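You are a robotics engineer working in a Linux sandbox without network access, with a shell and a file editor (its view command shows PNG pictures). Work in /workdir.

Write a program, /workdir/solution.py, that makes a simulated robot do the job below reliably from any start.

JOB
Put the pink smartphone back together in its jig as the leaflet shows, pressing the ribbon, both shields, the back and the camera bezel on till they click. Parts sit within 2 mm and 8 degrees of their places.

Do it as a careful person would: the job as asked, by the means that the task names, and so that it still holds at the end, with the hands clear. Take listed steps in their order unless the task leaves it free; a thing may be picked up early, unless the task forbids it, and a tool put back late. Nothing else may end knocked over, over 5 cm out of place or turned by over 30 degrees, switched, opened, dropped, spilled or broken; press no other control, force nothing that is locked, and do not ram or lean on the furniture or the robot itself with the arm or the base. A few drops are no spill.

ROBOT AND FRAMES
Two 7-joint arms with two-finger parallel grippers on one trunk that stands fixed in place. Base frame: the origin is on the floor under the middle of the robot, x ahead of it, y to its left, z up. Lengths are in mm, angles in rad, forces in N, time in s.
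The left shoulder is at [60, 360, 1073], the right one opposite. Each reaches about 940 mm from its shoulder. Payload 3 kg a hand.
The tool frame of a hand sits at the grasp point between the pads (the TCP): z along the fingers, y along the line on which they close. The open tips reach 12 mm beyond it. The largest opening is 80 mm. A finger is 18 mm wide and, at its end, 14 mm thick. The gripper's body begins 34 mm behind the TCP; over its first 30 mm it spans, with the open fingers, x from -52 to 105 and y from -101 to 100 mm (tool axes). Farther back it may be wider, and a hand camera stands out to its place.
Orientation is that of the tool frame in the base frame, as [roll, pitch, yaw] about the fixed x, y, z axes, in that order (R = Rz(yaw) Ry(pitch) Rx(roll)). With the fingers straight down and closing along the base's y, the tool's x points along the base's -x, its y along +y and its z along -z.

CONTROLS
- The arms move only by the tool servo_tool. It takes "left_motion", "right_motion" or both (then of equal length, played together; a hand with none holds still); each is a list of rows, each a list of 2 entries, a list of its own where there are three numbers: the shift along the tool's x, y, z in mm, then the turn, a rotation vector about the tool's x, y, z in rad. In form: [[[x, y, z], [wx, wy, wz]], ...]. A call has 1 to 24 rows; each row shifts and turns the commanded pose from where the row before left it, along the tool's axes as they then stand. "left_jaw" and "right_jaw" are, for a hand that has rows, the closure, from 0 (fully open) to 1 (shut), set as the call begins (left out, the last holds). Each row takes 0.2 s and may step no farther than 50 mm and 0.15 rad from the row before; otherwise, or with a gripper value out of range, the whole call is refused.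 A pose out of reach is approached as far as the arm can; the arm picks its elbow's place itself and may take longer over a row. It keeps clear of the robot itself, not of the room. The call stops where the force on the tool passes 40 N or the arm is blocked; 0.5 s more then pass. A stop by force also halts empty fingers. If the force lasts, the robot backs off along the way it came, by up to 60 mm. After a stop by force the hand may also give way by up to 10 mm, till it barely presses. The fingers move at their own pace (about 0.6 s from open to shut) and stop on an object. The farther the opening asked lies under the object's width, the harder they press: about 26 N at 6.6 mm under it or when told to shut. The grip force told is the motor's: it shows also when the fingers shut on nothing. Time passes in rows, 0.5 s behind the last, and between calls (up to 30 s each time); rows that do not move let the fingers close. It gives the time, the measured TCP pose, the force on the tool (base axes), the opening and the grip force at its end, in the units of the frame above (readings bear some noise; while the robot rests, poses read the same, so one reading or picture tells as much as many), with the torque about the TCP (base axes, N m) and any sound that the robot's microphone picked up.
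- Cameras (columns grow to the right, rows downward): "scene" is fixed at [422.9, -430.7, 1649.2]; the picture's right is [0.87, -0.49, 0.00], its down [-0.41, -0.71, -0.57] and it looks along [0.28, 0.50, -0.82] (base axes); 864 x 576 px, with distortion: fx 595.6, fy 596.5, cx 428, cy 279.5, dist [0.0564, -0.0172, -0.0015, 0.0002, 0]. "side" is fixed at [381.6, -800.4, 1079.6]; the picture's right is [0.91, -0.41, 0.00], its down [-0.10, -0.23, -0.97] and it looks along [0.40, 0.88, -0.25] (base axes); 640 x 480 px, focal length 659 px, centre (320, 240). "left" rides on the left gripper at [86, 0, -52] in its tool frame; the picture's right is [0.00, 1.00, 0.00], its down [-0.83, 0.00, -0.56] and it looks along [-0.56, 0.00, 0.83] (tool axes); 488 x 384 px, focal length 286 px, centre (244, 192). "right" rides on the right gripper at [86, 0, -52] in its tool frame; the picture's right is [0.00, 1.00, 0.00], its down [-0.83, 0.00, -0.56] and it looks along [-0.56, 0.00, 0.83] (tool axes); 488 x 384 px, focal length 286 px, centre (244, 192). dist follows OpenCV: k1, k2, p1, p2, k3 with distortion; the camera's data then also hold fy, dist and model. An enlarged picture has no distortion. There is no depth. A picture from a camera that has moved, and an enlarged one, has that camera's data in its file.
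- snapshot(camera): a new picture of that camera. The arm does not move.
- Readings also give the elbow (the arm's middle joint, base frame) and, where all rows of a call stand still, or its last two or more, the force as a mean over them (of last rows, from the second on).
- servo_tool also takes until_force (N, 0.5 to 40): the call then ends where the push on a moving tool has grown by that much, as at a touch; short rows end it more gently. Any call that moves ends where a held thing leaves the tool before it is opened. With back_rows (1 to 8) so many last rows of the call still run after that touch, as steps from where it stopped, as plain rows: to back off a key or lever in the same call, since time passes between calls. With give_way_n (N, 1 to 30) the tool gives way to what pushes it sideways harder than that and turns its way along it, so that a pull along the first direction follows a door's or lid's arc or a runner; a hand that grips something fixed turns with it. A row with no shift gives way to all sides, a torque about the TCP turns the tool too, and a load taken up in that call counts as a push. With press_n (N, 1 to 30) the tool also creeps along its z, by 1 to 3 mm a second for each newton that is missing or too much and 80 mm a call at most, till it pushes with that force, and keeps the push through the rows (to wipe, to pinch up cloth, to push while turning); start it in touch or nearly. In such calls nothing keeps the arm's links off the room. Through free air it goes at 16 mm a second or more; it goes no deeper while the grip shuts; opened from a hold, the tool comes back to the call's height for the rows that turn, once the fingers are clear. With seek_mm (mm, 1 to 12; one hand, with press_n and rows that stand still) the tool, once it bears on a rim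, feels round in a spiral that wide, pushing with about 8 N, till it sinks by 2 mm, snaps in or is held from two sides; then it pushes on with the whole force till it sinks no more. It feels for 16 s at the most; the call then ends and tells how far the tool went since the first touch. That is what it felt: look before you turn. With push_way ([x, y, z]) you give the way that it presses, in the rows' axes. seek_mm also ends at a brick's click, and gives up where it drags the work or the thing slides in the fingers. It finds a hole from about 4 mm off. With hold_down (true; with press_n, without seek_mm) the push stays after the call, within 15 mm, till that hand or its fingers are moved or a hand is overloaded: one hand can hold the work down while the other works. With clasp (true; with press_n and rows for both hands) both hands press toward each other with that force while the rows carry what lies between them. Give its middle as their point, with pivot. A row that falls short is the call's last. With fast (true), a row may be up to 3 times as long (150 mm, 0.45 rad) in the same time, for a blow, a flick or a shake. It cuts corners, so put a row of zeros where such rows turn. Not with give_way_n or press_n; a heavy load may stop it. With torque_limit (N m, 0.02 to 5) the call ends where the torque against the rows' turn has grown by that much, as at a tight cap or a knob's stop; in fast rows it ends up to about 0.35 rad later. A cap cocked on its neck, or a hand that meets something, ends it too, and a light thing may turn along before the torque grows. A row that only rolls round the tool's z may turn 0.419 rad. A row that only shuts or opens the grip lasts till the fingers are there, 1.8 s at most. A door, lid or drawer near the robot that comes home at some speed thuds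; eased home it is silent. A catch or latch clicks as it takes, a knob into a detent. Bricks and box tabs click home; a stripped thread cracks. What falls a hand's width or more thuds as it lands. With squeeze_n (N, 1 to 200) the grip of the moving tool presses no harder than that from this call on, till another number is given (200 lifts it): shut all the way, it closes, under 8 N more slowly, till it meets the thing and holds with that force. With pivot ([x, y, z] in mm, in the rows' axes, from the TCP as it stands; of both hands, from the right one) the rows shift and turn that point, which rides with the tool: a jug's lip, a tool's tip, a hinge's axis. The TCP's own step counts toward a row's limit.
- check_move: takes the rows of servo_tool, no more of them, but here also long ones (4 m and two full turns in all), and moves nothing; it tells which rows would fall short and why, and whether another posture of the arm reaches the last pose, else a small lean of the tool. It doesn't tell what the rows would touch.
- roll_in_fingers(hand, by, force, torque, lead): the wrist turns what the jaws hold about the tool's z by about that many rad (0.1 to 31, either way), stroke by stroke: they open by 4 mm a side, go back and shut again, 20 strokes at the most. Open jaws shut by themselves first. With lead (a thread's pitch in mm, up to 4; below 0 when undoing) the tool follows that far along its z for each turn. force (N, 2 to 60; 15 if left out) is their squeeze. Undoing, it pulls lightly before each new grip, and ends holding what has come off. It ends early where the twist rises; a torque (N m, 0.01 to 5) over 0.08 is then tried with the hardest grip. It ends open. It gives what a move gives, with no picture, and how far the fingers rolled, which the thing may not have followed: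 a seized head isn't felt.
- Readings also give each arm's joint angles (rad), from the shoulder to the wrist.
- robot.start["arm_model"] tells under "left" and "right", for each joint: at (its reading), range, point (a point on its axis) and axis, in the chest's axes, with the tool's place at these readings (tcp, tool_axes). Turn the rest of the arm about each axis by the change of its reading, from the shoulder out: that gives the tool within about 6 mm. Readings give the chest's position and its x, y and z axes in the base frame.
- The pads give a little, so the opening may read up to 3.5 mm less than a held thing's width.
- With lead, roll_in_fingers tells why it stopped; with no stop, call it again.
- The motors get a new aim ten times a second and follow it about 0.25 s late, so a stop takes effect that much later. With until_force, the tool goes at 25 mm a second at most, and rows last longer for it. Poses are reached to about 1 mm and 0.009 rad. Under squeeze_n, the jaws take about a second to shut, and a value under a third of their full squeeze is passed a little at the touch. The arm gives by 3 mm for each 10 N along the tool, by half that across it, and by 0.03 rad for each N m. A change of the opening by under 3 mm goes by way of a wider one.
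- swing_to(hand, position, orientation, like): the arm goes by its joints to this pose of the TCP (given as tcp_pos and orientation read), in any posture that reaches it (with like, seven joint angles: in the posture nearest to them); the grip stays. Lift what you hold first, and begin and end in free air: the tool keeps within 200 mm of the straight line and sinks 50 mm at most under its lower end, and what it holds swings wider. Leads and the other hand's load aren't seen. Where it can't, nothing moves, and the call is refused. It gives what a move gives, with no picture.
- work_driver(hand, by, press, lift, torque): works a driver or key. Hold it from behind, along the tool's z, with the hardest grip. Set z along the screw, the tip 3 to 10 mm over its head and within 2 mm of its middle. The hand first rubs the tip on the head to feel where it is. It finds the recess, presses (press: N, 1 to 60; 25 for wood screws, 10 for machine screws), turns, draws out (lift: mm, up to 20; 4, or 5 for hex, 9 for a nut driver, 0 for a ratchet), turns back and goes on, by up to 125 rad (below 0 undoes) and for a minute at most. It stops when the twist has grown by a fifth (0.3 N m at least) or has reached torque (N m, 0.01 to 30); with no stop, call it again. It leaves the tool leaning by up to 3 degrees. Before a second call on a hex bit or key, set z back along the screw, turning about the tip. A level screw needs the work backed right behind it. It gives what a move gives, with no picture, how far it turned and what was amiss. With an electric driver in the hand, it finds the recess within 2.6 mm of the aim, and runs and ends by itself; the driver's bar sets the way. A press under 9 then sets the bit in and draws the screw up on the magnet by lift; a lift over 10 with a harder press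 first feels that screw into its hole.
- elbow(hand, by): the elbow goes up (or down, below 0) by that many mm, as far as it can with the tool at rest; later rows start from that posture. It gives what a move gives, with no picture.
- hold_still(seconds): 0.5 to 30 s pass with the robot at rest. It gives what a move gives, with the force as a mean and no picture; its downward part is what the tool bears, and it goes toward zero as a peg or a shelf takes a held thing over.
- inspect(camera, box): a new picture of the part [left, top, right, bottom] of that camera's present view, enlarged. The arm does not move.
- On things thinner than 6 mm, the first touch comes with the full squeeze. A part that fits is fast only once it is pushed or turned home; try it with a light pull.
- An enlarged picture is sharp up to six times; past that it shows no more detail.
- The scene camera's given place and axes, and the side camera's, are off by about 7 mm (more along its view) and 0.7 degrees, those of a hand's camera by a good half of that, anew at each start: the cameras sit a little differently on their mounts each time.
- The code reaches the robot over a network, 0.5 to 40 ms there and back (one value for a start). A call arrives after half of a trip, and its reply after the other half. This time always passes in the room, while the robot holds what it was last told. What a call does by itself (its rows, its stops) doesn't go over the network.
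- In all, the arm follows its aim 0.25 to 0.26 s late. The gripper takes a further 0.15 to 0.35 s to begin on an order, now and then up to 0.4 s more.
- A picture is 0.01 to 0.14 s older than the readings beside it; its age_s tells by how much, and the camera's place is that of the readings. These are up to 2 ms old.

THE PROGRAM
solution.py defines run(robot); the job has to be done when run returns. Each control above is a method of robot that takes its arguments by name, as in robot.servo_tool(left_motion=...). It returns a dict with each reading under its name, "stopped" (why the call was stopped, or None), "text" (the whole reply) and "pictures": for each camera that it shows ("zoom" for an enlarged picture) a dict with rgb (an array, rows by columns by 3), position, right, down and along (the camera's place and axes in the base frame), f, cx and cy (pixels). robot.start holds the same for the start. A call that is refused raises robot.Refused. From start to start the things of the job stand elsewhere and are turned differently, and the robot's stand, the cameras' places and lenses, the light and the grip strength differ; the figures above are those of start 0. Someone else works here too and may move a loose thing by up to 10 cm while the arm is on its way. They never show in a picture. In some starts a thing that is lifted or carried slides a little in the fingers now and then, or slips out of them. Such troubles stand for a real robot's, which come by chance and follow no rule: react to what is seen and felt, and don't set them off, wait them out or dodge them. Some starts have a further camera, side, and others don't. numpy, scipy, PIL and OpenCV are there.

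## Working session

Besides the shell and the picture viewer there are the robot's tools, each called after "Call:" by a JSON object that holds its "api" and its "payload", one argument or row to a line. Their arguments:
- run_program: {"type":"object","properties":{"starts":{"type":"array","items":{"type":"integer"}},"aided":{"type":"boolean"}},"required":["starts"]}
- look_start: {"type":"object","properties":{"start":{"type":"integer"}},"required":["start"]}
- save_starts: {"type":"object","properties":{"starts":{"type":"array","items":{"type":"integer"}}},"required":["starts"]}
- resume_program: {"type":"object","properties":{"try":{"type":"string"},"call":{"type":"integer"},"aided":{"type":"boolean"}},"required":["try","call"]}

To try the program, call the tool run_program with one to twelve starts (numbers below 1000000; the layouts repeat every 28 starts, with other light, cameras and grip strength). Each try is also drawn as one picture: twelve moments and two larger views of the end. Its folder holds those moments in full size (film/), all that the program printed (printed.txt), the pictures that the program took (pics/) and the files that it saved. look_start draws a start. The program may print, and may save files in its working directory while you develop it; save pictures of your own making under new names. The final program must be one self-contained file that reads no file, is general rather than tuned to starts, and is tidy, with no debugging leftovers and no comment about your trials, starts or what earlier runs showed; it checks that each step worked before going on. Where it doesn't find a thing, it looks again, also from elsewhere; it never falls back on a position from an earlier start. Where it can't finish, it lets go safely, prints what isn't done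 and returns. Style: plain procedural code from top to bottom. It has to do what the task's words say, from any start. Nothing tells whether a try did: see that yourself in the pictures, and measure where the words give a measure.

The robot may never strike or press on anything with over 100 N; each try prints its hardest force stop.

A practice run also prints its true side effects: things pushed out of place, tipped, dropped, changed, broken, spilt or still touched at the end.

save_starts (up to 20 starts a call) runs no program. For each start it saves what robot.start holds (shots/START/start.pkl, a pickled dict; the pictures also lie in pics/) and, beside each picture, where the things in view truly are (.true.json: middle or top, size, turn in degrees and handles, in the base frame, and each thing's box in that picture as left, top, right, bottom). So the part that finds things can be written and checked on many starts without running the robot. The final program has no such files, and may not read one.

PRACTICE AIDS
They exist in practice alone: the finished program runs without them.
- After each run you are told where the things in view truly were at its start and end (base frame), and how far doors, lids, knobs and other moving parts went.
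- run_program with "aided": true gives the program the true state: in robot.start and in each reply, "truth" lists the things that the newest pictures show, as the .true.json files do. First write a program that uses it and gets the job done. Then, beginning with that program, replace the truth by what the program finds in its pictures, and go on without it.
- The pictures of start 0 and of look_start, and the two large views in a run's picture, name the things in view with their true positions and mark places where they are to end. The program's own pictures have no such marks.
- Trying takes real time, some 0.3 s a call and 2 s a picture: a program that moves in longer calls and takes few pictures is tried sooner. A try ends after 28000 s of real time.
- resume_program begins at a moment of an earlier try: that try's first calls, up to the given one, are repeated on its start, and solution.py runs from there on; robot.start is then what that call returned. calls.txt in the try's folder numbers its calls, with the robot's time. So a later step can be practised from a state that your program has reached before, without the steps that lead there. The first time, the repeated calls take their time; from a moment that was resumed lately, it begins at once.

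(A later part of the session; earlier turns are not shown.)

```bash
cd /workdir && cat f/3see.py
```

```text
# ---------------------------------------------------------------- pictures
def look_from(robot, hand, point, yaw, lean, distance, ahead=0.0, **options):
    """Put the hand where its camera has the point ahead rad from its axis, away from the fingers."""
    eye = level(0, 0, 0, yaw) @ leaning(lean) @ now['camera'][hand]
    eye[:3, 3] = np.asarray(point) - distance * eye[:3, :3] @ (0, -np.sin(ahead), np.cos(ahead))
    travel(robot, hand, eye @ inv(now['camera'][hand]), **options)


def look_close(robot, hand, point, lean, size, opening):
    """Look at a thing of this size. Near the shoulder the tool leans less, lest the wrist turn over."""
    most = min(lean, max(.2, (np.hypot(point[0] - 60, point[1] - 360 * SIDE[hand]) - 320) / 1000))
    look_from(robot, hand, point, 0, most, 125 + .6 * size, min(lean - most, .25), opening=opening)


def shoot(robot, hand, point, span):
    """A view: an enlarged picture of the hand's camera, about span mm high round the point."""
    d = carry(inv(tool(hand) @ now['camera'][hand]), point)
    half = np.clip(143 * span / d[2], 32, 192) * np.array([488 / 384, 1])
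    middle = np.clip([244, 192] + 286 * d[:2] / d[2], half, [488, 384] - half)
    box = [int(round(v)) for v in (*(middle - half), *(middle + half))]
    picture = robot.inspect(camera=hand, box=box)['pictures']['zoom']
    # The camera's given place is a second reading of the hand: average the two, less their steady difference.
    axes = Rotation.from_matrix(np.array([picture[k] for k in ('right', 'down', 'along')]).T)
    pose, second = tool(hand), frame(picture['position'], axes.as_rotvec()) @ inv(MOUNT)
    gaps = now['gaps'][hand]
    gaps.append(np.r_[second[:3, 3] - pose[:3, 3], Rotation.from_matrix(second[:3, :3] @ pose[:3, :3].T).as_rotvec()])
    d = (gaps[-1] - np.mean(gaps[-30:], 0)) / 2
    pose[:3, :3], pose[:3, 3] = Rotation.from_rotvec(d[3:]).as_matrix() @ pose[:3, :3], pose[:3, 3] + d[:3]
    gap = now['reading'][hand + '_grip_width'] / 2 - .6
    fingers = [(pose @ frame(turn=(0, 0, side)), low, high) for side in (0, np.pi) for low, high in
               (((-9.6, gap, -9), (9.6, gap + 16, 12.3)), ((-13, gap, -60), (13, gap + 26, -8)))]
    return {'image': cv2.GaussianBlur(picture['rgb'].astype('f4'), (0, 0), .9), 'tool': pose, 'screens': fingers,
            'eye': pose @ now['camera'][hand], 'f': picture['f'], 'c': np.array([picture['cx'], picture['cy']]) - .5}


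def project(view, points):
    d = (points - view['eye'][:3, 3]) @ view['eye'][:3, :3]
    return view['c'] + view['f'] * d[..., :2] / np.maximum(d[..., 2:], 1)


def on_plane(view, pixels, z):
    pixels = np.asarray(pixels, float)
    rays = np.concatenate([(pixels - view['c']) / view['f'], np.ones_like(pixels[..., :1])], -1) @ view['eye'][:3, :3].T
    return view['eye'][:3, 3] + rays * (z - view['eye'][2, 3]) / np.minimum(rays[..., 2:], -.3)


def behind(view, boxes):
    """The view with more screens: boxes (frame, low corner, high corner) that hide what is behind them."""
    return dict(view, screens=view['screens'] + list(boxes))


def screened(view, points):
    hidden = np.zeros(len(points), bool)
    for T, low, high in view['screens']:
        eye = carry(inv(T), view['eye'][:3, 3])
        a, b = ((np.array(corner) - eye) / (carry(inv(T), points) - eye + 1e-9) for corner in (low, high))
        enter, leave = np.minimum(a, b).max(1), np.maximum(a, b).min(1)
        hidden |= (enter < leave) & (enter < 1) & (leave > 0)
    return hidden


# ---------------------------------------------------------------- finding things by their colours
def tones(image):
    r, g, b = np.log(image + 30).transpose(2, 0, 1)
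    return np.dstack([(r + g + b) / 3, 1.5 * (r - g), (r + g) / 2 - b]).astype('f4')


def painted(outlines, scale, ground):
    """The thing as seen from above, at scale pixels a mm, on the ground's colour."""
    length, width = outlines[0][2:4]
    counts = [round((side + 6) * scale) for side in (length, width or length)]
    x, y = np.meshgrid(*[(np.arange(4 * n) - 2 * n + .5) / 4 / scale for n in counts])
    image = np.full((*x.shape, 3), ground, 'f4')
    for u, v, length, width, _, _, _, corner, colour in outlines:
        corner = min(corner / 2, length / 4, width / 4) if width else length / 2
        dx, dy = abs(x - u) - length / 2 + corner, abs(y - v) - (width or length) / 2 + corner
        image[np.hypot(np.maximum(dx, 0), np.maximum(dy, 0)) <= corner + 1e-6] = colour
    return cv2.GaussianBlur(tones(cv2.resize(image, counts, interpolation=cv2.INTER_AREA)), (0, 0), .7)


def likeness(image, pattern):
    """The pattern's correlation with the image at each offset; faint likenesses count for less."""
    pattern = pattern - pattern.mean((0, 1))
    power, (rows, columns) = (pattern ** 2).sum(), pattern.shape[:2]
    product = sum(cv2.matchTemplate(a, b, cv2.TM_CCORR) for a, b in zip(cv2.split(image), cv2.split(pattern)))
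    mean, square = (cv2.blur(a, (columns, rows), anchor=(0, 0))[:len(product), :product.shape[1]] for a in (image, image ** 2))
    spread = np.maximum((square - mean ** 2) @ np.ones(3, 'f4'), 1e-4) * rows * columns
    return product / np.sqrt(spread * power) * np.clip(product / power / .6, 0, 1)


def spot(view, outlines, z, turns, fine=1.0, mat=None):
    """The best few (score, level pose) for a thing with its origin at height z, best first."""
    size, top = max(outlines[0][2:4]), outlines[0][5]
    scale = fine * 4.5 / size ** .45
    rows, columns = view['image'].shape[:2]
    ground = np.median(view['image'][::4, ::4], (0, 1))
    pattern = painted(outlines, scale, mat or ground)
    image = cv2.GaussianBlur(view['image'], (0, 0), .5 * view['f'] / (view['eye'][2, 3] - z) / scale)
    grid = np.dstack(np.meshgrid(np.arange(2, columns, 4), np.arange(2, rows, 4)))
    hidden = screened(view, on_plane(view, grid, z + top).reshape(-1, 3)).reshape(grid.shape[:2])
    image[cv2.resize(hidden.astype('u1'), (columns, rows), interpolation=cv2.INTER_NEAREST) > 0] = ground
    image, plain = tones(image), tones(ground[None, None])[0, 0].tolist()
    corners = on_plane(view, [(0, 0), (columns, 0), (0, rows), (columns, rows)], z + top)
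    found, count, sides = [], int(np.ceil(np.pi * size * scale / 2 / turns)), np.array(pattern.shape[1::-1])
    for yaw in np.arange(count) * 2 * np.pi / turns / count:
        T = level(0, 0, z + top, yaw)
        reach = carry(inv(T), corners)[:, :2]
        T = T @ frame((*reach.min(0), 0))
        square = np.array([(0, 0), (1, 0), (0, 1), (1, 1)]) * np.maximum((np.ptp(reach, axis=0) * scale).astype(int), sides)
        pixels = project(view, carry(T, np.c_[square / scale, np.zeros(4)]))
        warp = cv2.getPerspectiveTransform(pixels.astype('f4'), square.astype('f4'))
        scores = likeness(cv2.warpPerspective(image, warp, square[3].tolist(), borderValue=plain), pattern)
        for _ in range(3):
            _, score, _, where = cv2.minMaxLoc(scores)
            found.append((score, T @ frame((*(where + (sides - 1) / 2) / scale, -top))))
            cv2.circle(scores, where, int(size * scale / 2) + 2, 0, -1)
    return distinct(found, size / 2)


def distinct(found, distance):
    kept = []
    for score, T in sorted(found, key=lambda pair: -pair[0]):
        if score > .3 and all(norm(T[:2, 3] - other[:2, 3]) > distance for _, other in kept):
            kept.append((score, T))
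    return kept[:5]


# ---------------------------------------------------------------- measuring things by their edges
def contour(view, outlines, T):
    """Points along the outlines as the view sees them: own coordinates, pixels, normals, contrast."""
    found = []
    for x, y, length, width, foot, top, contrast, corner, _ in outlines:
        if contrast is None:
            continue
        if width == 0:
            for a in np.arange(36) * np.pi / 18:
                found.append((x + length / 2 * np.cos(a), y + length / 2 * np.sin(a), foot, top, np.cos(a), np.sin(a), contrast))
            continue
        for nx, ny, side in ((1, 0, width), (-1, 0, width), (0, 1, length), (0, -1, length)):
            run = side - 2 * corner
            for t in np.linspace(-run / 2, run / 2, int(2.5 * np.sqrt(run)) + 1) if run > 0 else ():
                found.append((x + nx * length / 2 + t * ny, y + ny * width / 2 + t * nx, foot, top, nx, ny, contrast))
    found = np.array(found)
    facing = ((carry(inv(T), view['eye'][:3, 3])[:2] - found[:, :2]) * found[:, 4:6]).sum(1) > 0
    points = np.c_[found[:, :2], np.where(facing, found[:, 2], found[:, 3])]
    pixels = project(view, carry(T, points))
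    along = project(view, carry(T, points + .1 * np.c_[-found[:, 5], found[:, 4], 0 * facing])) - pixels
    normals = along[:, ::-1] * [-1, 1] / (norm(along, axis=1, keepdims=True) + 1e-9)
    seen = ((pixels > 6) & (pixels < np.array(view['image'].shape[1::-1]) - 7)).all(1) & ~screened(view, carry(T, points))
    return points[seen], pixels[seen], normals[seen], found[seen, 6]


def steps(change, contrast):
    """How much a change of colour, from inside to outside, is of the kind that the contrast names."""
    lighter, greener = change.sum(-1) / np.sqrt(3), (change[..., 1] - change[..., 0]) / np.sqrt(2)
    return np.where(contrast == 0, norm(change, axis=-1), np.sign(contrast) * np.where(abs(contrast) == 1, lighter, greener))


def edges(view, pixels, normals, contrast, reach):
    """The strongest edge across each contour point: its offset in pixels and its strength."""
    s = np.arange(-reach - 1.5, reach + 1.6, .5)
    line, across = pixels[:, None] + s[:, None] * normals[:, None], (normals[:, ::-1] * [1, -1])[:, None]
    profile = sum(cv2.remap(view['image'], (line + k * across).astype('f4'), None, cv2.INTER_LINEAR,
                            borderMode=cv2.BORDER_REPLICATE) for k in range(-2, 3)) / 5
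    g = steps(profile[:, 4:] - profile[:, :-4], contrast[:, None]) / 2
    a, b, c = g[:, :-2], g[:, 1:-1], g[:, 2:]
    peaks = np.where((b >= a) & (b >= c), b, 0)
    i, k = np.arange(len(g)), np.argmax(peaks * (1 - .5 * (s[3:-3] / reach) ** 2), 1)
    fine = .25 * (a - c)[i, k] / np.minimum((a - 2 * b + c)[i, k], -1e-6)
    return s[3:-3][k] + np.clip(fine, -.5, .5), peaks[i, k]


def search(view, outlines, T, shift, turn):
    """The pose within shift mm and turn rad of T, at its height, at which the outlines best lie on edges."""
    scale = view['f'] / norm(view['eye'][:3, 3] - T[:3, 3])
    gy, gx = np.gradient(cv2.GaussianBlur(view['image'], (0, 0), 1.3)[::2, ::2], axis=(0, 1))
    reach, maps = int(shift * scale / 2) + 1, {}
    for k in range(16):
        c, s = np.cos(k * np.pi / 8), np.sin(k * np.pi / 8)
        sideways = norm(gy * c - gx * s, axis=2)
        for contrast in {abs(outline[6] or 0) for outline in outlines}:
            strength = np.maximum(steps(gx * c + gy * s, np.array(contrast)) - sideways, 0)
            maps[contrast, k] = np.pad(strength / (strength + 12), reach + 1).astype('f4')
    count = int(np.ceil(turn * min(np.hypot(*outlines[0][2:4]) / 2 * scale, 250) / 3))
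    best = (0, T)
    for angle in np.linspace(-turn, turn, 2 * count + 1):
        turned = T @ level(0, 0, 0, angle)
        _, pixels, normals, contrast = contour(view, outlines, turned)
        normals = normals * np.where(contrast < 0, -1, 1)[:, None]
        ways = np.round(np.arctan2(normals[:, 1], normals[:, 0]) * 8 / np.pi).astype(int) % 16
        total = np.zeros((2 * reach + 1, 2 * reach + 1), 'f4')
        for (u, v), k, c in zip(np.round(pixels / 2).astype(int) + 1, ways, contrast):
            total += maps[abs(c), k][v:v + 2 * reach + 1, u:u + 2 * reach + 1]
        _, score, _, where = cv2.minMaxLoc(total / max(len(pixels), 12))
        if score > best[0]:
            ends = on_plane(view, [pixels.mean(0), pixels.mean(0) + 2 * (np.array(where) - reach)], T[2, 3])
            best = (score, frame(ends[1] - ends[0]) @ turned)
    return best[1]


def refine(views, outlines, T, spread, reaches=(6, 4, 2.5, 2)):
    """Fit the pose to the edges in the views, kept near T by spread. Also gives the share of edges that fit."""
    spread, d, share = np.array(spread, float), np.zeros(6), 0.0
    for reach in reaches:
        found = []
        for view in views:
            points, pixels, normals, contrast = contour(view, outlines, T @ frame(d[:3], d[3:]))
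            if len(points) >= 12:
                slopes = [((project(view, carry(T @ frame(e[:3], e[3:]), points)) - pixels) * normals).sum(1) * 1e4
                          for e in d + np.eye(6) / 1e4]
                found.append(np.array([*edges(view, pixels, normals, contrast, reach), *slopes]))
        if not found:
            return T, 0.0
        found = np.hstack(found)
        offset, strength, J, change = found[0], found[1], found[2:].T, np.zeros(6)
        for _ in range(6):
            w = np.clip((strength - 1.5) / 6, 0, 1) / (1 + ((offset - J @ change) / (reach / 4)) ** 2) / 1.5 ** 2
            change = np.linalg.solve(J.T @ (J * w[:, None]) + np.diag(spread ** -2), J.T @ (w * offset) - d / spread ** 2)
        d, share = d + change, np.mean((abs(offset - J @ change) < 1.2) & (strength > 3))
    return T @ frame(d[:3], d[3:]), share


def crossing(views, poses):
    """The first pose, moved to where the views' lines of sight to their poses meet."""
    rays = [T[:3, 3] - view['eye'][:3, 3] for view, T in zip(views, poses)]
    across = [np.eye(3) - np.outer(ray, ray) / (ray @ ray) for ray in rays]
    shift = np.linalg.solve(sum(across) + 1e-3 * np.eye(3), sum(A @ (T - poses[0])[:3, 3] for A, T in zip(across, poses)))
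    return frame(shift) @ poses[0]


def measure(views, outlines, guess, shift, turn):
    """A thing's whole pose from two views, and the share of its edges that fit."""
    poses = [search(view, outlines, guess, shift, turn) for view in views]
    fits = [refine(views, outlines, T, LOOSE, (8, 6, 4, 2.5, 2)) for T in (guess, poses[0], crossing(views, poses))]
    return max(fits, key=lambda fit: fit[1])
```

```bash
cd /workdir && cat f/4job.py f/9dev.py
```

```text
# ---------------------------------------------------------------- the phone and its jig
def place(name):
    return now['phone'] @ frame(PARTS[name][3])


def body(name, T):
    length, width, height = PARTS[name][:3]
    return T, (-length / 2 - .1, -width / 2 - .1, 0), (length / 2 + .1, width / 2 + .1, height - .3)


def bodies(*but):
    return [body(name, place(name)) for name in now['fitted'] if name not in but]


def phone_outlines(names):
    """The outlines of the chassis with these parts in it."""
    return OUTLINES['chassis'] * ('back' not in names) + [
        (x + PARTS[name][3][0], y + PARTS[name][3][1], length, width, foot + PARTS[name][3][2], top + PARTS[name][3][2], *rest)
        for name in names if name in ('back', 'bezel') or 'back' not in names
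        for x, y, length, width, foot, top, *rest in OUTLINES[name]]


def sight_phone(view, hand, shift=0, boxes=()):
    """Measure the phone anew, within shift mm of where it was. Tells whether the view shows it there."""
    outlines = phone_outlines([name for name in now['fitted'] if name in CLICKING])
    view = behind(view, [*boxes, *bodies('back')])
    last = level(*now['phone'][:2, 3], now['deck'][hand], yaw_of(now['phone']))
    T, share = refine([view], outlines, last, STEADY, (4, 3, 2, 2))
    if shift:
        moved = refine([view], outlines, search(view, outlines, last, shift, shift / 100), LYING)
        if moved[1] > share + (.1 if norm(moved[0][:2, 3] - T[:2, 3]) > 1 else -.03):
            T, share = moved
    if share > .55:
        now['phone'] = T
    return share > .55


def spot_phone(robot, hand):
    """Find the phone roughly, from high up."""
    x, y = now['phone'][:2, 3]
    for dx, dy, lean in ((-40, 0, .6), (0, 130, .4), (0, -130, .4), (-120, 0, .6)):
        point = (x + dx, y + dy, TABLE + DECK)
        look_from(robot, hand, point, 0, lean, 360, opening=80)
        found = spot(shoot(robot, hand, point, 500), phone_outlines(now['fitted']), TABLE + DECK, 1)
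        if found and found[0][0] > .42:
            now['phone'] = found[0][1]
            return
    raise RuntimeError('the phone is not to be seen')


def find_phone(robot, hand):
    """Measure the phone from close by, where it was or wherever it now is."""
    for lean in (.4, .4, .2):
        look_from(robot, hand, now['phone'][:3, 3], 0, lean, 200, opening=80)
        if sight_phone(shoot(robot, hand, now['phone'][:3, 3], 170), hand, 12):
            return
        spot_phone(robot, hand)
    raise RuntimeError('the phone cannot be measured')


def calibrate(robot, hand):
    """Find how the hand's camera really sits, and the chassis, from several views of the empty chassis."""
    outlines, free = OUTLINES['chassis'], (20, 20, 20, .03, .03, .1)
    for attempt in range(3):
        tools, seen = [], []
        for yaw, lean in ((0, .75), (.7, .2), (0, .1), (-.7, .3), (-1.3, .2), (-.4, .55)):
            look_from(robot, hand, now['phone'][:3, 3], yaw * SIDE[hand], lean, 160, opening=80)
            view = shoot(robot, hand, now['phone'][:3, 3], 135)
            T, _ = refine([view], outlines, search(view, outlines, now['phone'], 22, .08), free, (12, 10, 8, 6))
            T, share = refine([view], outlines, T, free, (4, 3, 2, 2))
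            if share > .6:
                tools.append(view['tool'])
                seen.append(inv(view['eye']) @ T)

        def misfit(x):
            camera, chassis = MOUNT @ frame(x[:3], x[3:6]), level(*x[6:])
            return np.concatenate([apart(chassis, A @ camera @ B) / [.13, .13, .1, .0012, .0012, .0008]
                                   for A, B in zip(tools, seen)] + [x[:6] / [5, 5, 5, .008, .008, .008]])

        if len(seen) >= 5:
            best = least_squares(misfit, np.r_[np.zeros(6), now['phone'][:3, 3], yaw_of(now['phone'])],
                                 x_scale='jac', loss='soft_l1', f_scale=2)
            if np.sqrt(np.mean(best.fun ** 2)) < 2.5:
                now['camera'][hand] = MOUNT @ frame(best.x[:3], best.x[3:6])
                now['phone'], now['deck'][hand] = level(*best.x[6:]), best.x[8]
                return
        spot_phone(robot, hand)
    raise RuntimeError(f'the {hand} camera cannot be calibrated')


def pull_jig(robot, hand):
    """Draw the jig, by the chassis in it, to where both hands can work on all of it."""
    hold = level(-15, 0, 9) @ leaning(.35)
    for attempt in range(4):
        distance = min(130 - now['pulled'], now['phone'][0, 3] - 635)
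        if distance < 20:
            return
        travel(robot, hand, raised(now['phone'] @ hold, 25), opening=80)
        if sight_phone(shoot(robot, hand, now['phone'][:3, 3], 110), hand, 6):
            before = now['phone'][0, 3]
            if not move(robot, hand, now['phone'] @ hold, step=5, until_force=5):
                play(robot, hand, [STILL] * 7, opening=0, squeeze_n=16)
                if holds(hand, 66):
                    # Bearing down keeps the chassis from riding up over the jig's stops.
                    play(robot, hand, [STILL] * 4, press_n=6, push_way=downward(hand))
                    move(robot, hand, frame((-distance, 0, 0)) @ tool(hand), step=7, press_n=6, push_way=downward(hand))
                    now['phone'] = level(*(tool(hand) @ inv(hold))[:3, 3], yaw_of(now['phone']))
                    now['pulled'] += before - now['phone'][0, 3]
            let_go(robot, hand, 80)
        find_phone(robot, hand)
    raise RuntimeError('the jig cannot be drawn within reach')


def push_jig_back(robot, hand):
    """Push the jig by its near end, with the back of a finger, as far as it was drawn."""
    gap = 6
    for attempt in range(5):
        if now['pulled'] < 15:
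            return
        if attempt == 0:
            find_phone(robot, hand)
        before = now['phone'][0, 3]
        start = now['phone'] @ level(-88 - 14 - gap, 0, -2, SIDE[hand] * np.pi / 2) @ leaning(0)
        travel(robot, hand, raised(start, 40), opening=0)
        if not move(robot, hand, start, step=5, until_force=4):
            move(robot, hand, frame((now['pulled'] + gap, 0, 0)) @ start, step=4, until_force=15)
            now['phone'] = frame((max(0, tool(hand)[0, 3] - start[0, 3] - gap), 0, 0)) @ now['phone']
            move(robot, hand, frame((-8, 0, 0)) @ tool(hand), step=4)
        lift(robot, hand, 45)
        find_phone(robot, hand)
        now['pulled'] -= now['phone'][0, 3] - before
    if now['pulled'] > 15:
        raise RuntimeError('the jig is not back in its place')


# ---------------------------------------------------------------- finding and taking a part
def posts(hand):
    return now['deck'][hand] - DECK + POSTS


def survey(robot, hand, x, y, tiled):
    """Views from high over the point: one wide, or four closer ones for small parts."""
    look_from(robot, hand, (x - 45, y, posts(hand)), 0, .6, 370, opening=0)
    tiles = [(x + dx, y + dy, posts(hand)) for dx in (-72, 72) for dy in (-92, 92)]
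    return [shoot(robot, hand, tile, 195) for tile in tiles] if tiled else [shoot(robot, hand, (x, y, posts(hand)), 550)]


def sightings(views, hand, name, mat=None):
    """Where the part may be in these views, likeliest first; never where another part has been fitted."""
    found = [pair for view in views for pair in spot(view, OUTLINES[name], posts(hand), PARTS[name][5], mat=mat)]
    return [T for _, T in distinct([(score, T) for score, T in found if not is_fitted(T, name)], max(PARTS[name][:2]) / 2)[:3]]


def is_fitted(T, name):
    """Whether what was taken for this part, at T, is another part of its layer that is already in the phone."""
    return any(norm(T[:2, 3] - place(other)[:2, 3]) < 5 and PARTS[other][3][2] == PARTS[name][3][2] for other in now['fitted'])


def find(robot, hand, name, guesses, yaw, misses):
    """Look for the part: where it is expected, then round there, then over the hand's side of the table."""
    small, side = hand == 'left', SIDE[hand]
    x, y = guesses[0][:2, 3] if guesses else (750, 200 * side)
    for station in ((x, y), (750, 275 * side), (x + 40, y - 80 * side), (670, 100 * side), None):
        for guess in guesses:
            found = examine(robot, hand, name, guess, yaw, misses)
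            if found:
                return found
        if station:
            views = survey(robot, hand, *station, small)
            guesses = sightings(views, hand, name) if small else sightings(views, hand, name, TEAL)[:2] + sightings(views, hand, name)[:2]
    raise RuntimeError(f'the {name} is not to be found')


def examine(robot, hand, name, guess, yaw, misses):
    """Look closely at what may be the part, then from over the grip. Gives (pose, grip, width gripped) or None."""
    outlines, size, turns = OUTLINES[name], max(PARTS[name][:2]), PARTS[name][5]
    point = (*guess[:2, 3], posts(hand))
    look_close(robot, hand, point, .45, size, min(80, PARTS[name][1] + 14))
    above = shoot(robot, hand, point, 1.2 * size + 45)
    T, share = recognise(above, hand, name)
    if share < .6:
        return None
    # Of the turns in which the part looks the same, take the one nearest to the expected yaw.
    T = T @ level(0, 0, 0, round((yaw - yaw_of(T)) * turns / 2 / np.pi) * 2 * np.pi / turns)
    T, grip, across = choose_grip(robot, hand, name, T, misses)
    margin = 14 if abs(T[2, 3] - posts(hand)) < 2 else 8
    if travel(robot, hand, raised(T @ grip, max(22, posts(hand) + 22 - T[2, 3])), opening=min(80, across + margin)):
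        return None
    close = shoot(robot, hand, T[:3, 3], size + 22)
    T, share = measure([close, above], outlines, T, 4, .03)
    if np.arccos(min(1, T[2, 2])) * size < 1.5:
        z = posts(hand) if abs(T[2, 3] - posts(hand)) < 1.2 else T[2, 3]
        T, share = refine([close], outlines, level(*T[:2, 3], z, yaw_of(T)), LYING)
    return (T, grip, across) if share > .55 else None


def recognise(view, hand, name):
    """The part's pose in a close view from above, at whatever height it lies, and the share of its edges that fit."""
    outlines, size, eye = OUTLINES[name], max(PARTS[name][:2]), view['eye'][:3, 3]
    turn, best = .8 if PARTS[name][5] == 4 else .15, (None, 0)
    for score, T in spot(view, outlines, posts(hand), PARTS[name][5], fine=1.5)[:2]:
        if is_fitted(T, name):
            continue
        for z in posts(hand) + np.array([0, -6, 6, -12]):
            guess = frame((T[:3, 3] - eye) * (z - T[2, 3]) / (T[2, 3] - eye[2])) @ T
            fit = refine([view], outlines, search(view, outlines, guess, 2 + size / 30, turn), (5, 5, 1.5, .02, .02, .2))
            if fit[1] > best[1] + .05:
                best = fit
            if best[1] > .8:
                return best
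    return best


def headroom(pose, across, margin, boxes):
    """How far the tool must rise from the pose for its fingers, opened margin mm a side, to clear the boxes."""
    tips = carry(pose, [(x, side * (across / 2 + y), 12) for x in range(-9, 10) for y in range(15 + margin) for side in (1, -1)])
    need = -np.inf
    for T, low, high in boxes:
        own = carry(inv(T), tips)
        over = ((own[:, :2] > np.array(low[:2]) - 1) & (own[:, :2] < np.array(high[:2]) + 1)).all(1)
        need = np.max(high[2] + .3 - own[over, 2], initial=need)
    return need


def phone_boxes():
    return [(now['phone'], (-69, -33, -9), (69, 33, .5)), *bodies()]


def choose_grip(robot, hand, name, T, misses):
    """The part's pose, a tool frame in it that has room and reach, and the width gripped. Each miss skips a choice."""
    length, width, _, _, depth, turns = PARTS[name]
    # Where the other parts stand or stood there are posts, and so there are where this one has fallen off its own.
    stands = [body(other, seen[0]) for other, seen in now['seen'].items()
              if seen and (other != name or abs(T[2, 3] - posts(hand)) > 2)]
    choices = []
    for turn in np.array([0, -.5, .5, 1]) * np.pi:
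        same = round(turn * turns / 2 / np.pi) * 2 * np.pi / turns
        pose, across = T @ level(0, 0, 0, same), length if abs(turn - same) > 1 else width
        grips = [level(0, 0, 0, turn - same) @ frame((-2.5, 0, depth)) @ fingertips(lean) for lean in (.25, .45)]
        if across < 70 and abs(turn - same) < 2 and abs(yaw_of(pose @ grips[0])) < 2.3:
            need = headroom(pose @ grips[0], across, 5, stands + phone_boxes())
            choices.append((max(0, need) // 1.5, pose, grips, across))
    choices.sort(key=lambda choice: choice[0])
    for k in range(len(choices)):
        _, pose, grips, across = choices[(k + misses) % len(choices)]
        for grip in grips:
            if reachable(robot, hand, raised(pose @ grip, 25), pose @ grip, raised(place(name) @ grip, 25), place(name) @ grip):
                return pose, grip, across
    raise RuntimeError(f'the {name} lies out of reach')


def holds(hand, across):
    reading = now['reading']
    return reading[hand + '_grasp_force'] > 2.5 and -2.3 < reading[hand + '_grip_width'] - across < 1.5


def let_go(robot, hand, opening):
    play(robot, hand, [STILL] * 4, opening=opening)
    lift(robot, hand)


def in_jaws(held, spread):
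    """A spread given along and across the jaws, in the held part's own axes."""
    return np.array(spread)[[1, 0, 2, 4, 3, 5]] if abs(held[1, 0]) > .7 else spread


def grasp(robot, hand, name, T, grip, across):
    """Take the part up. Gives its frame in the tool frame, or None."""
    pose = T @ grip
    if not move(robot, hand, raised(pose, 2), step=5, until_force=3):
        if abs(T[2, 3] - posts(hand)) < .5:
            settle(robot, hand, pose, np.eye(4), (0, 0), .6)
        else:
            move(robot, hand, raised(pose, -.6), step=1, until_force=2)
    if tool(hand)[2, 3] - pose[2, 3] > OUTLINES[name][0][5] - PARTS[name][4] + .5:
        lift(robot, hand)
        return None
    play(robot, hand, [STILL] * 7, opening=across - 2.5, squeeze_n=10)
    if holds(hand, across):
        # The jaws have squared the part and drawn it to their middle.
        view = shoot(robot, hand, T[:3, 3], max(PARTS[name][:2]) + 12)
        held = inv(grip)
        held[[0, 2], 3] = (inv(view['tool']) @ T)[[0, 2], 3]
        T = search(view, OUTLINES[name], view['tool'] @ held, 1.5, 0)
        T, share = refine([view], OUTLINES[name], T, in_jaws(held, (1, .15, .08, .002, .01, .002)))
        if share > .5:
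            lift(robot, hand, 22)
            return inv(view['tool']) @ T
    let_go(robot, hand, min(80, across + 10))
    return None


# ---------------------------------------------------------------- putting a part in
def clearance(name, held, across):
    """How far over its place to let the part go, so that neither it nor the opening fingers touch the phone."""
    return max(headroom(place(name) @ inv(held), across, 3, phone_boxes()), 1.5 if name in CLICKING else 2) + .85


def sight_held(view, name, held):
    """The part's frame in the tool frame, in case it has slid in the fingers."""
    outlines, T = OUTLINES[name], view['tool'] @ held
    firm, share = refine([view], outlines, T, in_jaws(held, (.3, .15, .05, .002, .01, .002)))
< truncated lines 303-306 >
...r guess in (T, raised(T, -1.5), search(view, outlines, T, 5, 0))]
        slid, slid_share = max(fits, key=lambda fit: fit[1])
        if slid_share > max(.55, share + (-.02 if moved else .15)):
            return inv(view['tool']) @ slid
    return held


def deliver(robot, hand, name, held, across):
    """Carry the part over its place, line it up and let it go. Tells whether it got there."""
    length, width = PARTS[name][:2]
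    origin, other = tool(hand), 'right' if hand == 'left' else 'left'
    for attempt in range(3):
        beside = frame((0, SIDE[hand] * (width / 2 + 25), 24)) @ place(name) @ inv(held)
        if not holds(hand, across) or travel(robot, hand, beside) or not holds(hand, across):
            return False
        view = shoot(robot, hand, carry(now['phone'], (.6 * PARTS[name][3][0], 0, 0)), 60 + length / 2 + width / 2)
        if sight_phone(view, hand, 6, [body(name, view['tool'] @ held)]):
            break
        travel(robot, hand, overhead(origin))
        find_phone(robot, other)
        park(robot, other)
    else:
        return False
    within = .25 if length < 42 else .3
    high = raised(place(name) @ inv(held), clearance(name, held, across) + 4)
    if move(robot, hand, raised(high, 12), high, step=10):
        return False
    for attempt in range(6):
        if not holds(hand, across):
            return False
        view = shoot(robot, hand, (tool(hand) @ held)[:3, 3], max(25, length, .8 * width) + 30)
        held = sight_held(view, name, held)
        sight_phone(view, hand, 0, [body(name, view['tool'] @ held)])
        goal = raised(place(name), clearance(name, held, across))
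        e = apart(goal, view['tool'] @ held)
        if attempt and max(abs(e[:2])) < within + .04 * attempt and abs(e[2]) < 1 or attempt == 5:
            break
        if settle(robot, hand, goal, held, (length / 2, width / 2), within):
            return False
    let_go(robot, hand, min(80, across + 4))
    return True


def put_down(robot, hand, pose, across):
    """Set what the hand holds down gently where the hand took it from."""
    travel(robot, hand, raised(pose, 22))
    move(robot, hand, raised(pose, -3), step=2, until_force=2.5)
    let_go(robot, hand, min(80, across + 8))


def inspect_place(robot, hand, name):
    """How the part lies, as shift and turn from its place, by two views; None if it isn't there."""
    length, width, _, (_, _, depth) = PARTS[name][:4]
    size, views = max(length, width), []
    for lean in (.1, .6):
        look_close(robot, hand, place(name)[:3, 3], lean, size, 60)
        view = shoot(robot, hand, place(name)[:3, 3], max(length, .8 * width) + 35)
        mask = [body(name, place(name))]
        if not (name == 'back' or sight_phone(view, hand, 0, mask) or sight_phone(view, hand, 4, mask)):
            find_phone(robot, hand)
            return None
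        views.append((view, now['phone']))
    # Tie both views to the phone, and leave out what the pocket's rim hides.
    x, y = length / 2 + .3, width / 2 + .3
    rim = [(place(name) @ frame(turn=(0, 0, k * np.pi / 2)), ((x, y)[k % 2], -99, -1), (99, 99, 1.9))
           for k in range(4) if depth < 0]
    views = [dict(view, eye=now['phone'] @ inv(phone) @ view['eye'], screens=view['screens'] + rim + bodies(name, 'back'))
             for view, phone in views]
    T, share = measure(views[::-1], OUTLINES[name], place(name), 4, .2)
    e = apart(place(name), T)
    e[5] *= PARTS[name][5] < 360
    return e if share > .5 else None


def nudge(robot, hand, name, e):
    """Slide a part that lies a little off its place there, under the edge of the shut fingers."""
    T, goal = place(name) @ frame(e[:3], e[3:]), place(name)
    top = level(*carry(T, (0, 0, PARTS[name][2])), yaw_of(T))
    pose = top @ fingertips(.25)
    travel(robot, hand, raised(pose, 15), opening=0)
    move(robot, hand, raised(pose, 3), step=3)
    settle(robot, hand, raised(pose, 3), np.eye(4), (0, 0), .6)
    if move(robot, hand, raised(pose, -3), step=1, until_force=2):
        way = goal[:2, 3] - T[:2, 3]
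        slide = level(*(T[:2, 3] + way * (1 + .7 / max(norm(way), .5))), 0, -e[5]) @ level(*-T[:2, 3], 0)
        rows = rows_between(tool(hand), slide @ tool(hand), .5, .02)
        play(robot, hand, rows + [STILL], press_n=2, push_way=downward(hand))
    lift(robot, hand)


def press(robot, hand, name):
    """Press on the part's middle with the shut fingers, no harder than it takes. Tells whether it clicked."""
    pose = place(name) @ frame((0, 0, PARTS[name][2] + 12)) @ leaning(0)
    travel(robot, hand, raised(pose, 15), opening=0)
    move(robot, hand, raised(pose, 3.5), step=3)
    # A hard push on the bezel, which is far from the middle, would lever the back off.
    for force in (3, 4.5, 6) if name == 'bezel' else (4, 7, 10):
        play(robot, hand, [STILL] * 10, press_n=force)
        if 'snap' in now['heard']:
            break
    lift(robot, hand)
    return 'snap' in now['heard']


def seat(robot, hand, name):
    """See that the part sits in its place, and click it home if it is to click. Tells whether it does."""
    length, width = PARTS[name][:2]
    pressed = False
    for attempt in range(4):
        e = inspect_place(robot, hand, name)
        if e is None or norm(e[:2]) > 4.5:
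            return False
        proud = e[2] + abs(e[3]) * width / 2 + abs(e[4]) * length / 2
        off = norm(e[:2]) + abs(e[5]) * max(length, width) / 4
        if name not in CLICKING and e[2] < .65 and proud < 1.7 and off < 1.5:
            return True
        pressed = name in CLICKING and off < 1.3 and not pressed
        if pressed and press(robot, hand, name):
            return True
        if not pressed and attempt < 3:
            nudge(robot, hand, name, e)
    return False


def fit(robot, hand, name):
    """Fetch the part and put it in; fetch it again from wherever it ends up if that fails."""
    guesses, yaw, misses = now['seen'][name], now['yaw'][hand], 0
    for attempt in range(9):
        T, grip, across = find(robot, hand, name, guesses, yaw, misses)
        if attempt == 0 and abs(T[2, 3] - posts(hand)) < .5:
            now['seen'] = {other: [S for S in seen if norm(S[:2, 3] - T[:2, 3]) > 12] for other, seen in now['seen'].items()}
            now['seen'][name], now['yaw'][hand] = [T], yaw_of(T)
        held, now['heard'] = grasp(robot, hand, name, T, grip, across), ''
        misses = misses + (attempt > 0) if held is None else 0
        if held is not None:
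            if deliver(robot, hand, name, held, across):
                T = place(name)
            elif holds(hand, across):
                put_down(robot, hand, T @ inv(held), across)
            else:
                T = tool(hand) @ held
                lift(robot, hand, opening=min(80, across + 4))
        if norm(T[:2, 3] - place(name)[:2, 3]) < 5 and seat(robot, hand, name):
            now['fitted'].append(name)
            return
        guesses, yaw = [T], yaw_of(T)
    raise RuntimeError(f'the {name} will not go into its place')


# ---------------------------------------------------------------- the job
def use(robot, hand):
    """Work with this hand from now on, with the other out of its way."""
    if now['hand'] not in (hand, None):
        park(robot, now['hand'])
    now['hand'] = hand
    return hand


def nearer():
    return 'left' if now['phone'][1, 3] > 0 else 'right'


def assemble(robot):
    park(robot, 'right')
    park(robot, 'left')
    spot_phone(robot, use(robot, 'left'))
    first = use(robot, nearer())
    calibrate(robot, first)
    pull_jig(robot, first)
    calibrate(robot, use(robot, 'right' if first == 'left' else 'left'))
    # The small parts lie on the left, the large ones on the right.
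    hands = {name: 'left' if max(PARTS[name][:2]) < 42 else 'right' for name in PARTS}
    for name in PARTS:
        hand = use(robot, hands[name])
        if name not in now['seen']:
            small = hand == 'left'
            views = survey(robot, hand, 750, 290 if small else -230, small)
            now['seen'].update({other: sightings(views, hand, other, None if small else TEAL)
                                for other in PARTS if hands[other] == hand})
        fit(robot, hand, name)
    if 'pop' in now['heard']:
        now['heard'] = ''
        press(robot, hand, 'back')


def run(robot):
    now.update(reading=robot.start, heard='', hand=None, phone=level(780, 30, TABLE + DECK), pulled=0.0,
               camera=dict.fromkeys(SIDE, MOUNT), deck=dict.fromkeys(SIDE, TABLE + DECK),
               gaps={hand: [] for hand in SIDE}, yaw=dict.fromkeys(SIDE, 0), seen={}, fitted=[])
    for step in (lambda: assemble(robot), lambda: push_jig_back(robot, use(robot, nearer())), lambda: use(robot, None)):
        try:
            step()
        except (RuntimeError, robot.Refused) as trouble:
            print('Stopped:', trouble)
    missing = [name for name in PARTS if name not in now['fitted']]
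    print('Not fitted: ' + ', '.join(missing) if missing else 'The phone is together.')


# ================================================================ development logging
import pickle, time, traceback
np.set_printoptions(precision=2, suppress=True, linewidth=220)
LOG = open('log.txt', 'w'); VIEWS = []; STACK = []; EVENTS = []
def fmt(x):
    if isinstance(x, np.ndarray) and x.shape == (4, 4):
        tilt = np.degrees(np.arccos(min(1, abs(x[2, 2]))))
        return '<%.1f %.1f %.1f y%.1f%s>' % (*x[:3, 3], np.degrees(yaw_of(x)), ' t%.1f' % tilt if tilt > .5 else '')
    if isinstance(x, np.ndarray) and x.shape == (6,): return '[%.2f %.2f %.2f | %.1f %.1f %.1f]' % (*x[:3], *np.degrees(x[3:]))
    if isinstance(x, (tuple, list)): return '(' + ' '.join(map(fmt, x)) + ')'
    if isinstance(x, (float, np.floating)): return '%.2f' % x
    return str(x)
def say(*a):
    print('%4.0f c%d' % (now['reading']['time_s'], CALLS[0]), '.' * len(STACK), *map(fmt, a), file=LOG, flush=True)
CALLS = [0]; FINDS = {}
def flush(keep):
    while len(VIEWS) > keep:
        v = VIEWS.pop(0); raw = np.clip(v['image'][..., ::-1], 0, 255).astype('u1').copy(); im = raw.copy(); txt = ''
        for k, (nm, (vv, o, T, share)) in enumerate(v['fits'].items()):
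            for p in contour(vv, o, T)[1]: cv2.circle(im, tuple(np.round(p * 16).astype(int)), 10, (0, 0, 255) if nm == 'chassis' else (0, 255, 0), -1, cv2.LINE_AA, 4)
            txt += ' %.2f' % share
        im = im[::-1, ::-1].copy(); cv2.putText(im, txt, (380, 378), 0, .5, (0, 255, 255), 1)
        cv2.imwrite(v['tag'] + '.jpg', im, [1, 85])
        pickle.dump((dict(v, image=cv2.imencode('.png', raw)[1], fits={n: (f[0]['screens'], f[0]['eye'], f[2], f[3]) for n, f in v['fits'].items()})), open(v['tag'] + '.pkl', 'wb'))
NV = [0]; PART = ['']
_shoot = shoot
def shoot(*a):
    v = _shoot(*a); v['fits'] = {}; v['tag'] = 'n%03d_%s_%s' % (NV[0], PART[0].replace(' ', '')[:6], STACK[-1][:7] if STACK else ''); NV[0] += 1
    v['state'] = {k: (list(now[k]) if isinstance(now[k], list) else now[k]) for k in ('phone', 'fitted', 'deck', 'hand')}
    flush(2); VIEWS.append(v); return v
def oname(o): return ([n for n in OUTLINES if OUTLINES[n] is o] + ['chassis'])[0]
def mark(views, o, r):
    for v in views: v['fits'][oname(o)] = (v, o, *r)
_refine = refine
def refine(views, o, *a):
    r = _refine(views, o, *a); mark(views, o, r); LAST[0] = r; return r
LAST = [None]
_measure = measure
def measure(views, o, *a):
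    r = _measure(views, o, *a); mark(views, o, r); say('measure', views[0]['tag'][:4], r); return r
_play = play
def play(robot, hand, rows, opening=None, **options):
    h = len(now['heard']); r = _play(robot, hand, rows, opening, **options); rd = now['reading']
    q = rd[hand + '_joint angles']
    if abs(q[4]) > 2: say('WRIST', q, tool(hand))
    if r or len(now['heard']) > h:
        say('!', now['heard'][h:], (r or '')[:90], tool(hand), 'w', rd[hand + '_grip_width'], 'F', rd[hand + '_wrist_force'], options.get('press_n', ''))
        if now['heard'][h:] not in ('', 'snap') or 'left the tool' in (r or '') or 'block' in (r or ''): EVENTS.append('%s:%s' % (PART[0][:6], now['heard'][h:] or r[:25]))
    return r
def logged(fn, after=None):
    def g(*a, **k):
        if fn.__name__ == 'fit': PART[0] = a[2]; say('==', a[2])
        if fn.__name__ in ('nudge', 'put_down') or fn.__name__ == 'find' and FINDS.setdefault(PART[0], []).append(0) is None and len(FINDS[PART[0]]) > 1: EVENTS.append('%s:%s' % (PART[0][:6], fn.__name__))
        c = CALLS[0]; before = now['phone']; STACK.append(fn.__name__)
        try: r = fn(*a, **k)
        finally: STACK.pop()
        t = after(r, a, c, before) if after else (r,)
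        if t is not None: say(fn.__name__, *t)
        return r
    globals()[fn.__name__] = g
for fn in (fit, nudge, press, seat, deliver, put_down, inspect_place): logged(fn)
logged(find, lambda r, a, c, b: None)
logged(park, lambda r, a, c, b: (a[1], EVENTS.append('unwind')) if len(STACK) else None)
logged(survey, lambda r, a, c, b: a[2:4])
logged(sightings, lambda r, a, c, b: (a[2], *r))
logged(examine, lambda r, a, c, b: (r and (r[0], r[2], LAST[0][1]),))
logged(recognise, lambda r, a, c, b: (a[0]['tag'][:4], r, mark([a[0]], OUTLINES[a[2]], r) if r[0] is not None else ''))
logged(grasp, lambda r, a, c, b: (r is not None and apart(inv(a[4]), r), 'w', now['reading'][a[1] + '_grip_width'], now['reading'][a[1] + '_grasp_force'], LAST[0][1]))
logged(settle, lambda r, a, c, b: (CALLS[0] - c, apart(a[2], tool(a[1]) @ a[3]), r or ''))
logged(sight_held, lambda r, a, c, b: (a[0]['tag'][:4], '' if r is a[2] else ('SLID', apart(a[2], r)), 'at', apart(place(a[1]), a[0]['tool'] @ r), LAST[0][1]))
logged(sight_phone, lambda r, a, c, b: (a[0]['tag'][:4], apart(b, now['phone']), LAST[0][1]))
for fn in (spot_phone, find_phone, pull_jig, push_jig_back): logged(fn, lambda r, a, c, b: (a[1], now['phone'], now['pulled']))
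logged(calibrate, lambda r, a, c, b: (a[1], apart(MOUNT, now['camera'][a[1]]), now['phone']))
logged(travel, lambda r, a, c, b: r and (r, a[2], tool(a[1]), now['reading'][a[1] + '_joint angles']))
logged(reachable, lambda r, a, c, b: None if r else (a[3], a[5]))
_ls = least_squares
def least_squares(*a, **k):
    r = _ls(*a, **k); say('lsq', len(r.fun), np.sqrt(np.mean(r.fun ** 2))); return r
class Counting:
    def __init__(s, r): s.r = r
    def __getattr__(s, n):
        x = getattr(s.r, n)
        if n in ('start', 'Refused'): return x
        def g(**k):
            CALLS[0] += 1; r = x(**k)
            if n == 'check_move' and 'every row is in reach' not in r['text']: say('CM', r['text'][:330].replace('\n', ' '), now['reading'][now['hand'] + '_joint angles'])
            return r
        return g
_run = run
def run(robot):
    try: _run(Counting(robot))
    except Exception: traceback.print_exc(file=LOG); print(traceback.format_exc()[-600:])
    flush(0); LOG.flush(); print('calls', CALLS[0], 'pics', NV[0], ' '.join(EVENTS)[:400])
```

```bash
cd /workdir && sed -n 296,312p f/4job.py; cat f/r16.py f/x3.py; cat mkres.py stats.py; ls runs | tail -30
```

```text
    return max(headroom(place(name) @ inv(held), across, 3, phone_boxes()), 1.5 if name in CLICKING else 2) + .85


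def sight_held(view, name, held):
    """The part's frame in the tool frame, in case it has slid in the fingers."""
    outlines, T = OUTLINES[name], view['tool'] @ held
    firm, share = refine([view], outlines, T, in_jaws(held, (.3, .15, .05, .002, .01, .002)))
    moved = norm(firm[:3, 3] - T[:3, 3]) > .3
    if moved or share < .7:
        fits = [refine([view], outlines, guess, in_jaws(held, (.7, .15, 1.5, .005, .1, .003)), (10, 6, 4, 2.5, 2))
                for guess in (T, raised(T, -1.5), search(view, outlines, T, 5, 0))]
        slid, slid_share = max(fits, key=lambda fit: fit[1])
        if slid_share > max(.55, share + (-.02 if moved else .15)):
            return inv(view['tool']) @ slid
    return held


def restore(robot):
    now.update(reading=robot.hold_still(seconds=.5), heard='', hand='left', phone=np.array([[1.0, -0.000739, -0.000125, 640.78107], [0.000739, 1.0, 6.5e-05, 29.341627], [0.000125, -6.5e-05, 1.0, 758.749997], [0.0, 0.0, 0.0, 1.0]]), pulled=128.0,
               camera={'left': np.array([[0.001467, -0.822167, -0.569191, 78.549149], [0.999982, 0.004548, -0.003992, 1.288312], [0.005871, -0.569174, 0.822158, -49.749854], [0.0, 0.0, 0.0, 1.0]])}, deck={'left': 758.69, 'right': 758.89},
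               gaps={hand: [] for hand in SIDE}, yaw=dict.fromkeys(SIDE, 0), seen={}, fitted=[])

def restore(robot):
    now.update(reading=robot.hold_still(seconds=.5), heard='', hand='left', phone=np.array([[1.0, -0.000739, -0.000125, 640.78107], [0.000739, 1.0, 6.5e-05, 29.341627], [0.000125, -6.5e-05, 1.0, 758.749997], [0.0, 0.0, 0.0, 1.0]]), pulled=128.0,
               camera={'left': np.array([[0.001467, -0.822167, -0.569191, 78.549149], [0.999982, 0.004548, -0.003992, 1.288312], [0.005871, -0.569174, 0.822158, -49.749854], [0.0, 0.0, 0.0, 1.0]])}, deck={'left': 758.69, 'right': 758.89},
               gaps={hand: [] for hand in SIDE}, yaw=dict.fromkeys(SIDE, 0), seen={}, fitted=[])

def run(robot):
    restore(robot); h = 'left'; name = 'gold camera'; now['fitted'] = ['logic board']
    guess = level(741, 267, 753); spot_ = level(650, 130, now['deck'][h] - DECK)
    gf = lambda: '%.1f/%.0f' % (now['reading'][h + '_grip_width'], now['reading'][h + '_grasp_force'])
    for k, (under, sq, relax, gap) in enumerate([(2.5, 10, None, 4), (2.5, 10, 2, 4), (1.2, 10, None, 4), (2.5, 5, None, 4), (9.9, 5, None, 4), (2.5, 10, None, 10)] * 2):
        T, grip, across = find(robot, h, name, [guess], 0, 0)
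        pose = T @ grip
        move(robot, h, raised(pose, 2), step=5, until_force=3); move(robot, h, raised(pose, -.3), step=1, until_force=2)
        out = []
        play(robot, h, [STILL] * 7, opening=across - under, squeeze_n=sq); out.append(gf())
        view = shoot(robot, h, T[:3, 3], 22); held = inv(grip); held[[0, 2], 3] = (inv(view['tool']) @ T)[[0, 2], 3]
        lift(robot, h, 22); out.append(gf())
        goal = raised(spot_, 2.8)
        travel(robot, h, raised(goal, 8) @ inv(held)); move(robot, h, goal @ inv(held), step=2); out.append(gf())
        if relax: play(robot, h, [STILL] * 3, opening=across - under, squeeze_n=relax); out.append(gf())
        view = shoot(robot, h, goal[:3, 3], 45); held = sight_held(view, name, held); P, _ = refine([view], OUTLINES[name], view['tool'] @ held, (.7, .3, .05, .002, .01, .02))
        play(robot, h, [STILL] * 4, opening=across + gap)
        view = shoot(robot, h, goal[:3, 3], 45); G = level(*P[:2, 3], spot_[2, 3], yaw_of(P))
        Q, s = refine([view], OUTLINES[name], search(view, OUTLINES[name], G, 3, .2), LYING)
        print(under, sq, relax, gap, ' '.join(out), 'z %.1f' % (P[2, 3] - spot_[2, 3]), fmt(apart(G, Q)), '%.2f' % s)
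        lift(robot, h); guess = Q
    flush(0)
# usage: python3 mkres.py RUN nNNN  -> prints a python snippet that rebuilds `now` as it stood at that view
import sys, glob, pickle, numpy as np
run, tag = sys.argv[1:3]
cams = {}; st = None
for f in sorted(glob.glob(f'runs/{run}/n*.pkl')):
    v = pickle.load(open(f, 'rb'))
    st = v['state']
    if 'calibra' not in f and 'inspect' in f: cams[st['hand']] = np.linalg.inv(v['tool']) @ v['eye']
    if f.split('/')[-1].startswith(tag): break
r = lambda a: 'np.array(%s)' % np.round(a, 6).tolist()
print(f"""def restore(robot):
    now.update(reading=robot.hold_still(seconds=.5), heard='', hand={st['hand']!r}, phone={r(st['phone'])}, pulled=128.0,
               camera={{{', '.join(f'{h!r}: {r(c)}' for h, c in cams.items())}}}, deck={ {h: round(float(z), 2) for h, z in st['deck'].items()} },
               gaps={{hand: [] for hand in SIDE}}, yaw=dict.fromkeys(SIDE, 0), seen={{}}, fitted={st['fitted']})
""")
import re, glob, sys, numpy as np, collections
np.set_printoptions(precision=2, suppress=True, linewidth=200)
num = lambda s: [float(x) for x in re.findall(r'-?\d+\.\d+', s)]
R = collections.defaultdict(list); press = collections.defaultdict(list)
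for pat in sys.argv[1:]:
  for f in sorted(glob.glob(f'runs/{pat}*/log.txt')):
    part = None; rec = None; n = 0
    for l in open(f):
        if ' == ' in l: part = l.split('== ')[1].strip(); n = 0
        elif ' grasp [' in l: rec = dict(run=f[5:-8], F=num(l.split(' w ')[1])[1], g=num(l.split('grasp')[1])[:6]); n += 1
        elif 'sight_held' in l and rec: rec['at'] = num(l.split(' at ')[1])[:6]
        elif ' measure ' in l: share = num(l)[-1]
        elif 'inspect_place [' in l and rec and 'at' in rec:
            rec['e'] = num(l.split('inspect_place')[1]); rec['share'] = share
            if n == 1: R[part].append(rec)
            rec = None
        elif '! snap' in l: press[part].append(l.split(')')[-1].strip() + ('p' if 'pop' in l else ''))
for p, rs in R.items():
    E = np.array([r['e'] for r in rs]); A = np.array([r['at'] for r in rs]); F = np.array([r['F'] for r in rs]); S = np.array([r['share'] for r in rs])
    print('%-13s n%d rel z %.1f(%.1f..%.1f) F>15:%d share %.2f/%.2f  med' % (p, len(rs), np.median(A[:, 2]), A[:, 2].min(), A[:, 2].max(), (F > 15).sum(), S.min(), np.median(S)), np.median(E, 0), 'mad', 1.5 * np.median(abs(E - np.median(E, 0)), 0), ' '.join(press[p]))
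    for r in rs:
        e = np.array(r['e'])
        if (e[2] > .45 and not press[p]) or np.hypot(*e[:2]) > .7 or abs(e[5]) > (1.5 if press[p] else 4): print('     ', r['run'], 'F', r['F'], 'at', np.array(r['at'])[[0, 1, 2, 5]], '->', e, r['share'])
030_start5
031_start14
032_start14
033_start14
034_start14
035_start14
036_start0
036_start1
036_start14
036_start5
037_start14
038_start14
039_start14
040_start14
041_start14
042_start14
043_start14
044_start10
044_start11
044_start13
044_start15
044_start16
044_start17
044_start19
044_start2
044_start21
044_start23
044_start3
044_start4
045_start16
```

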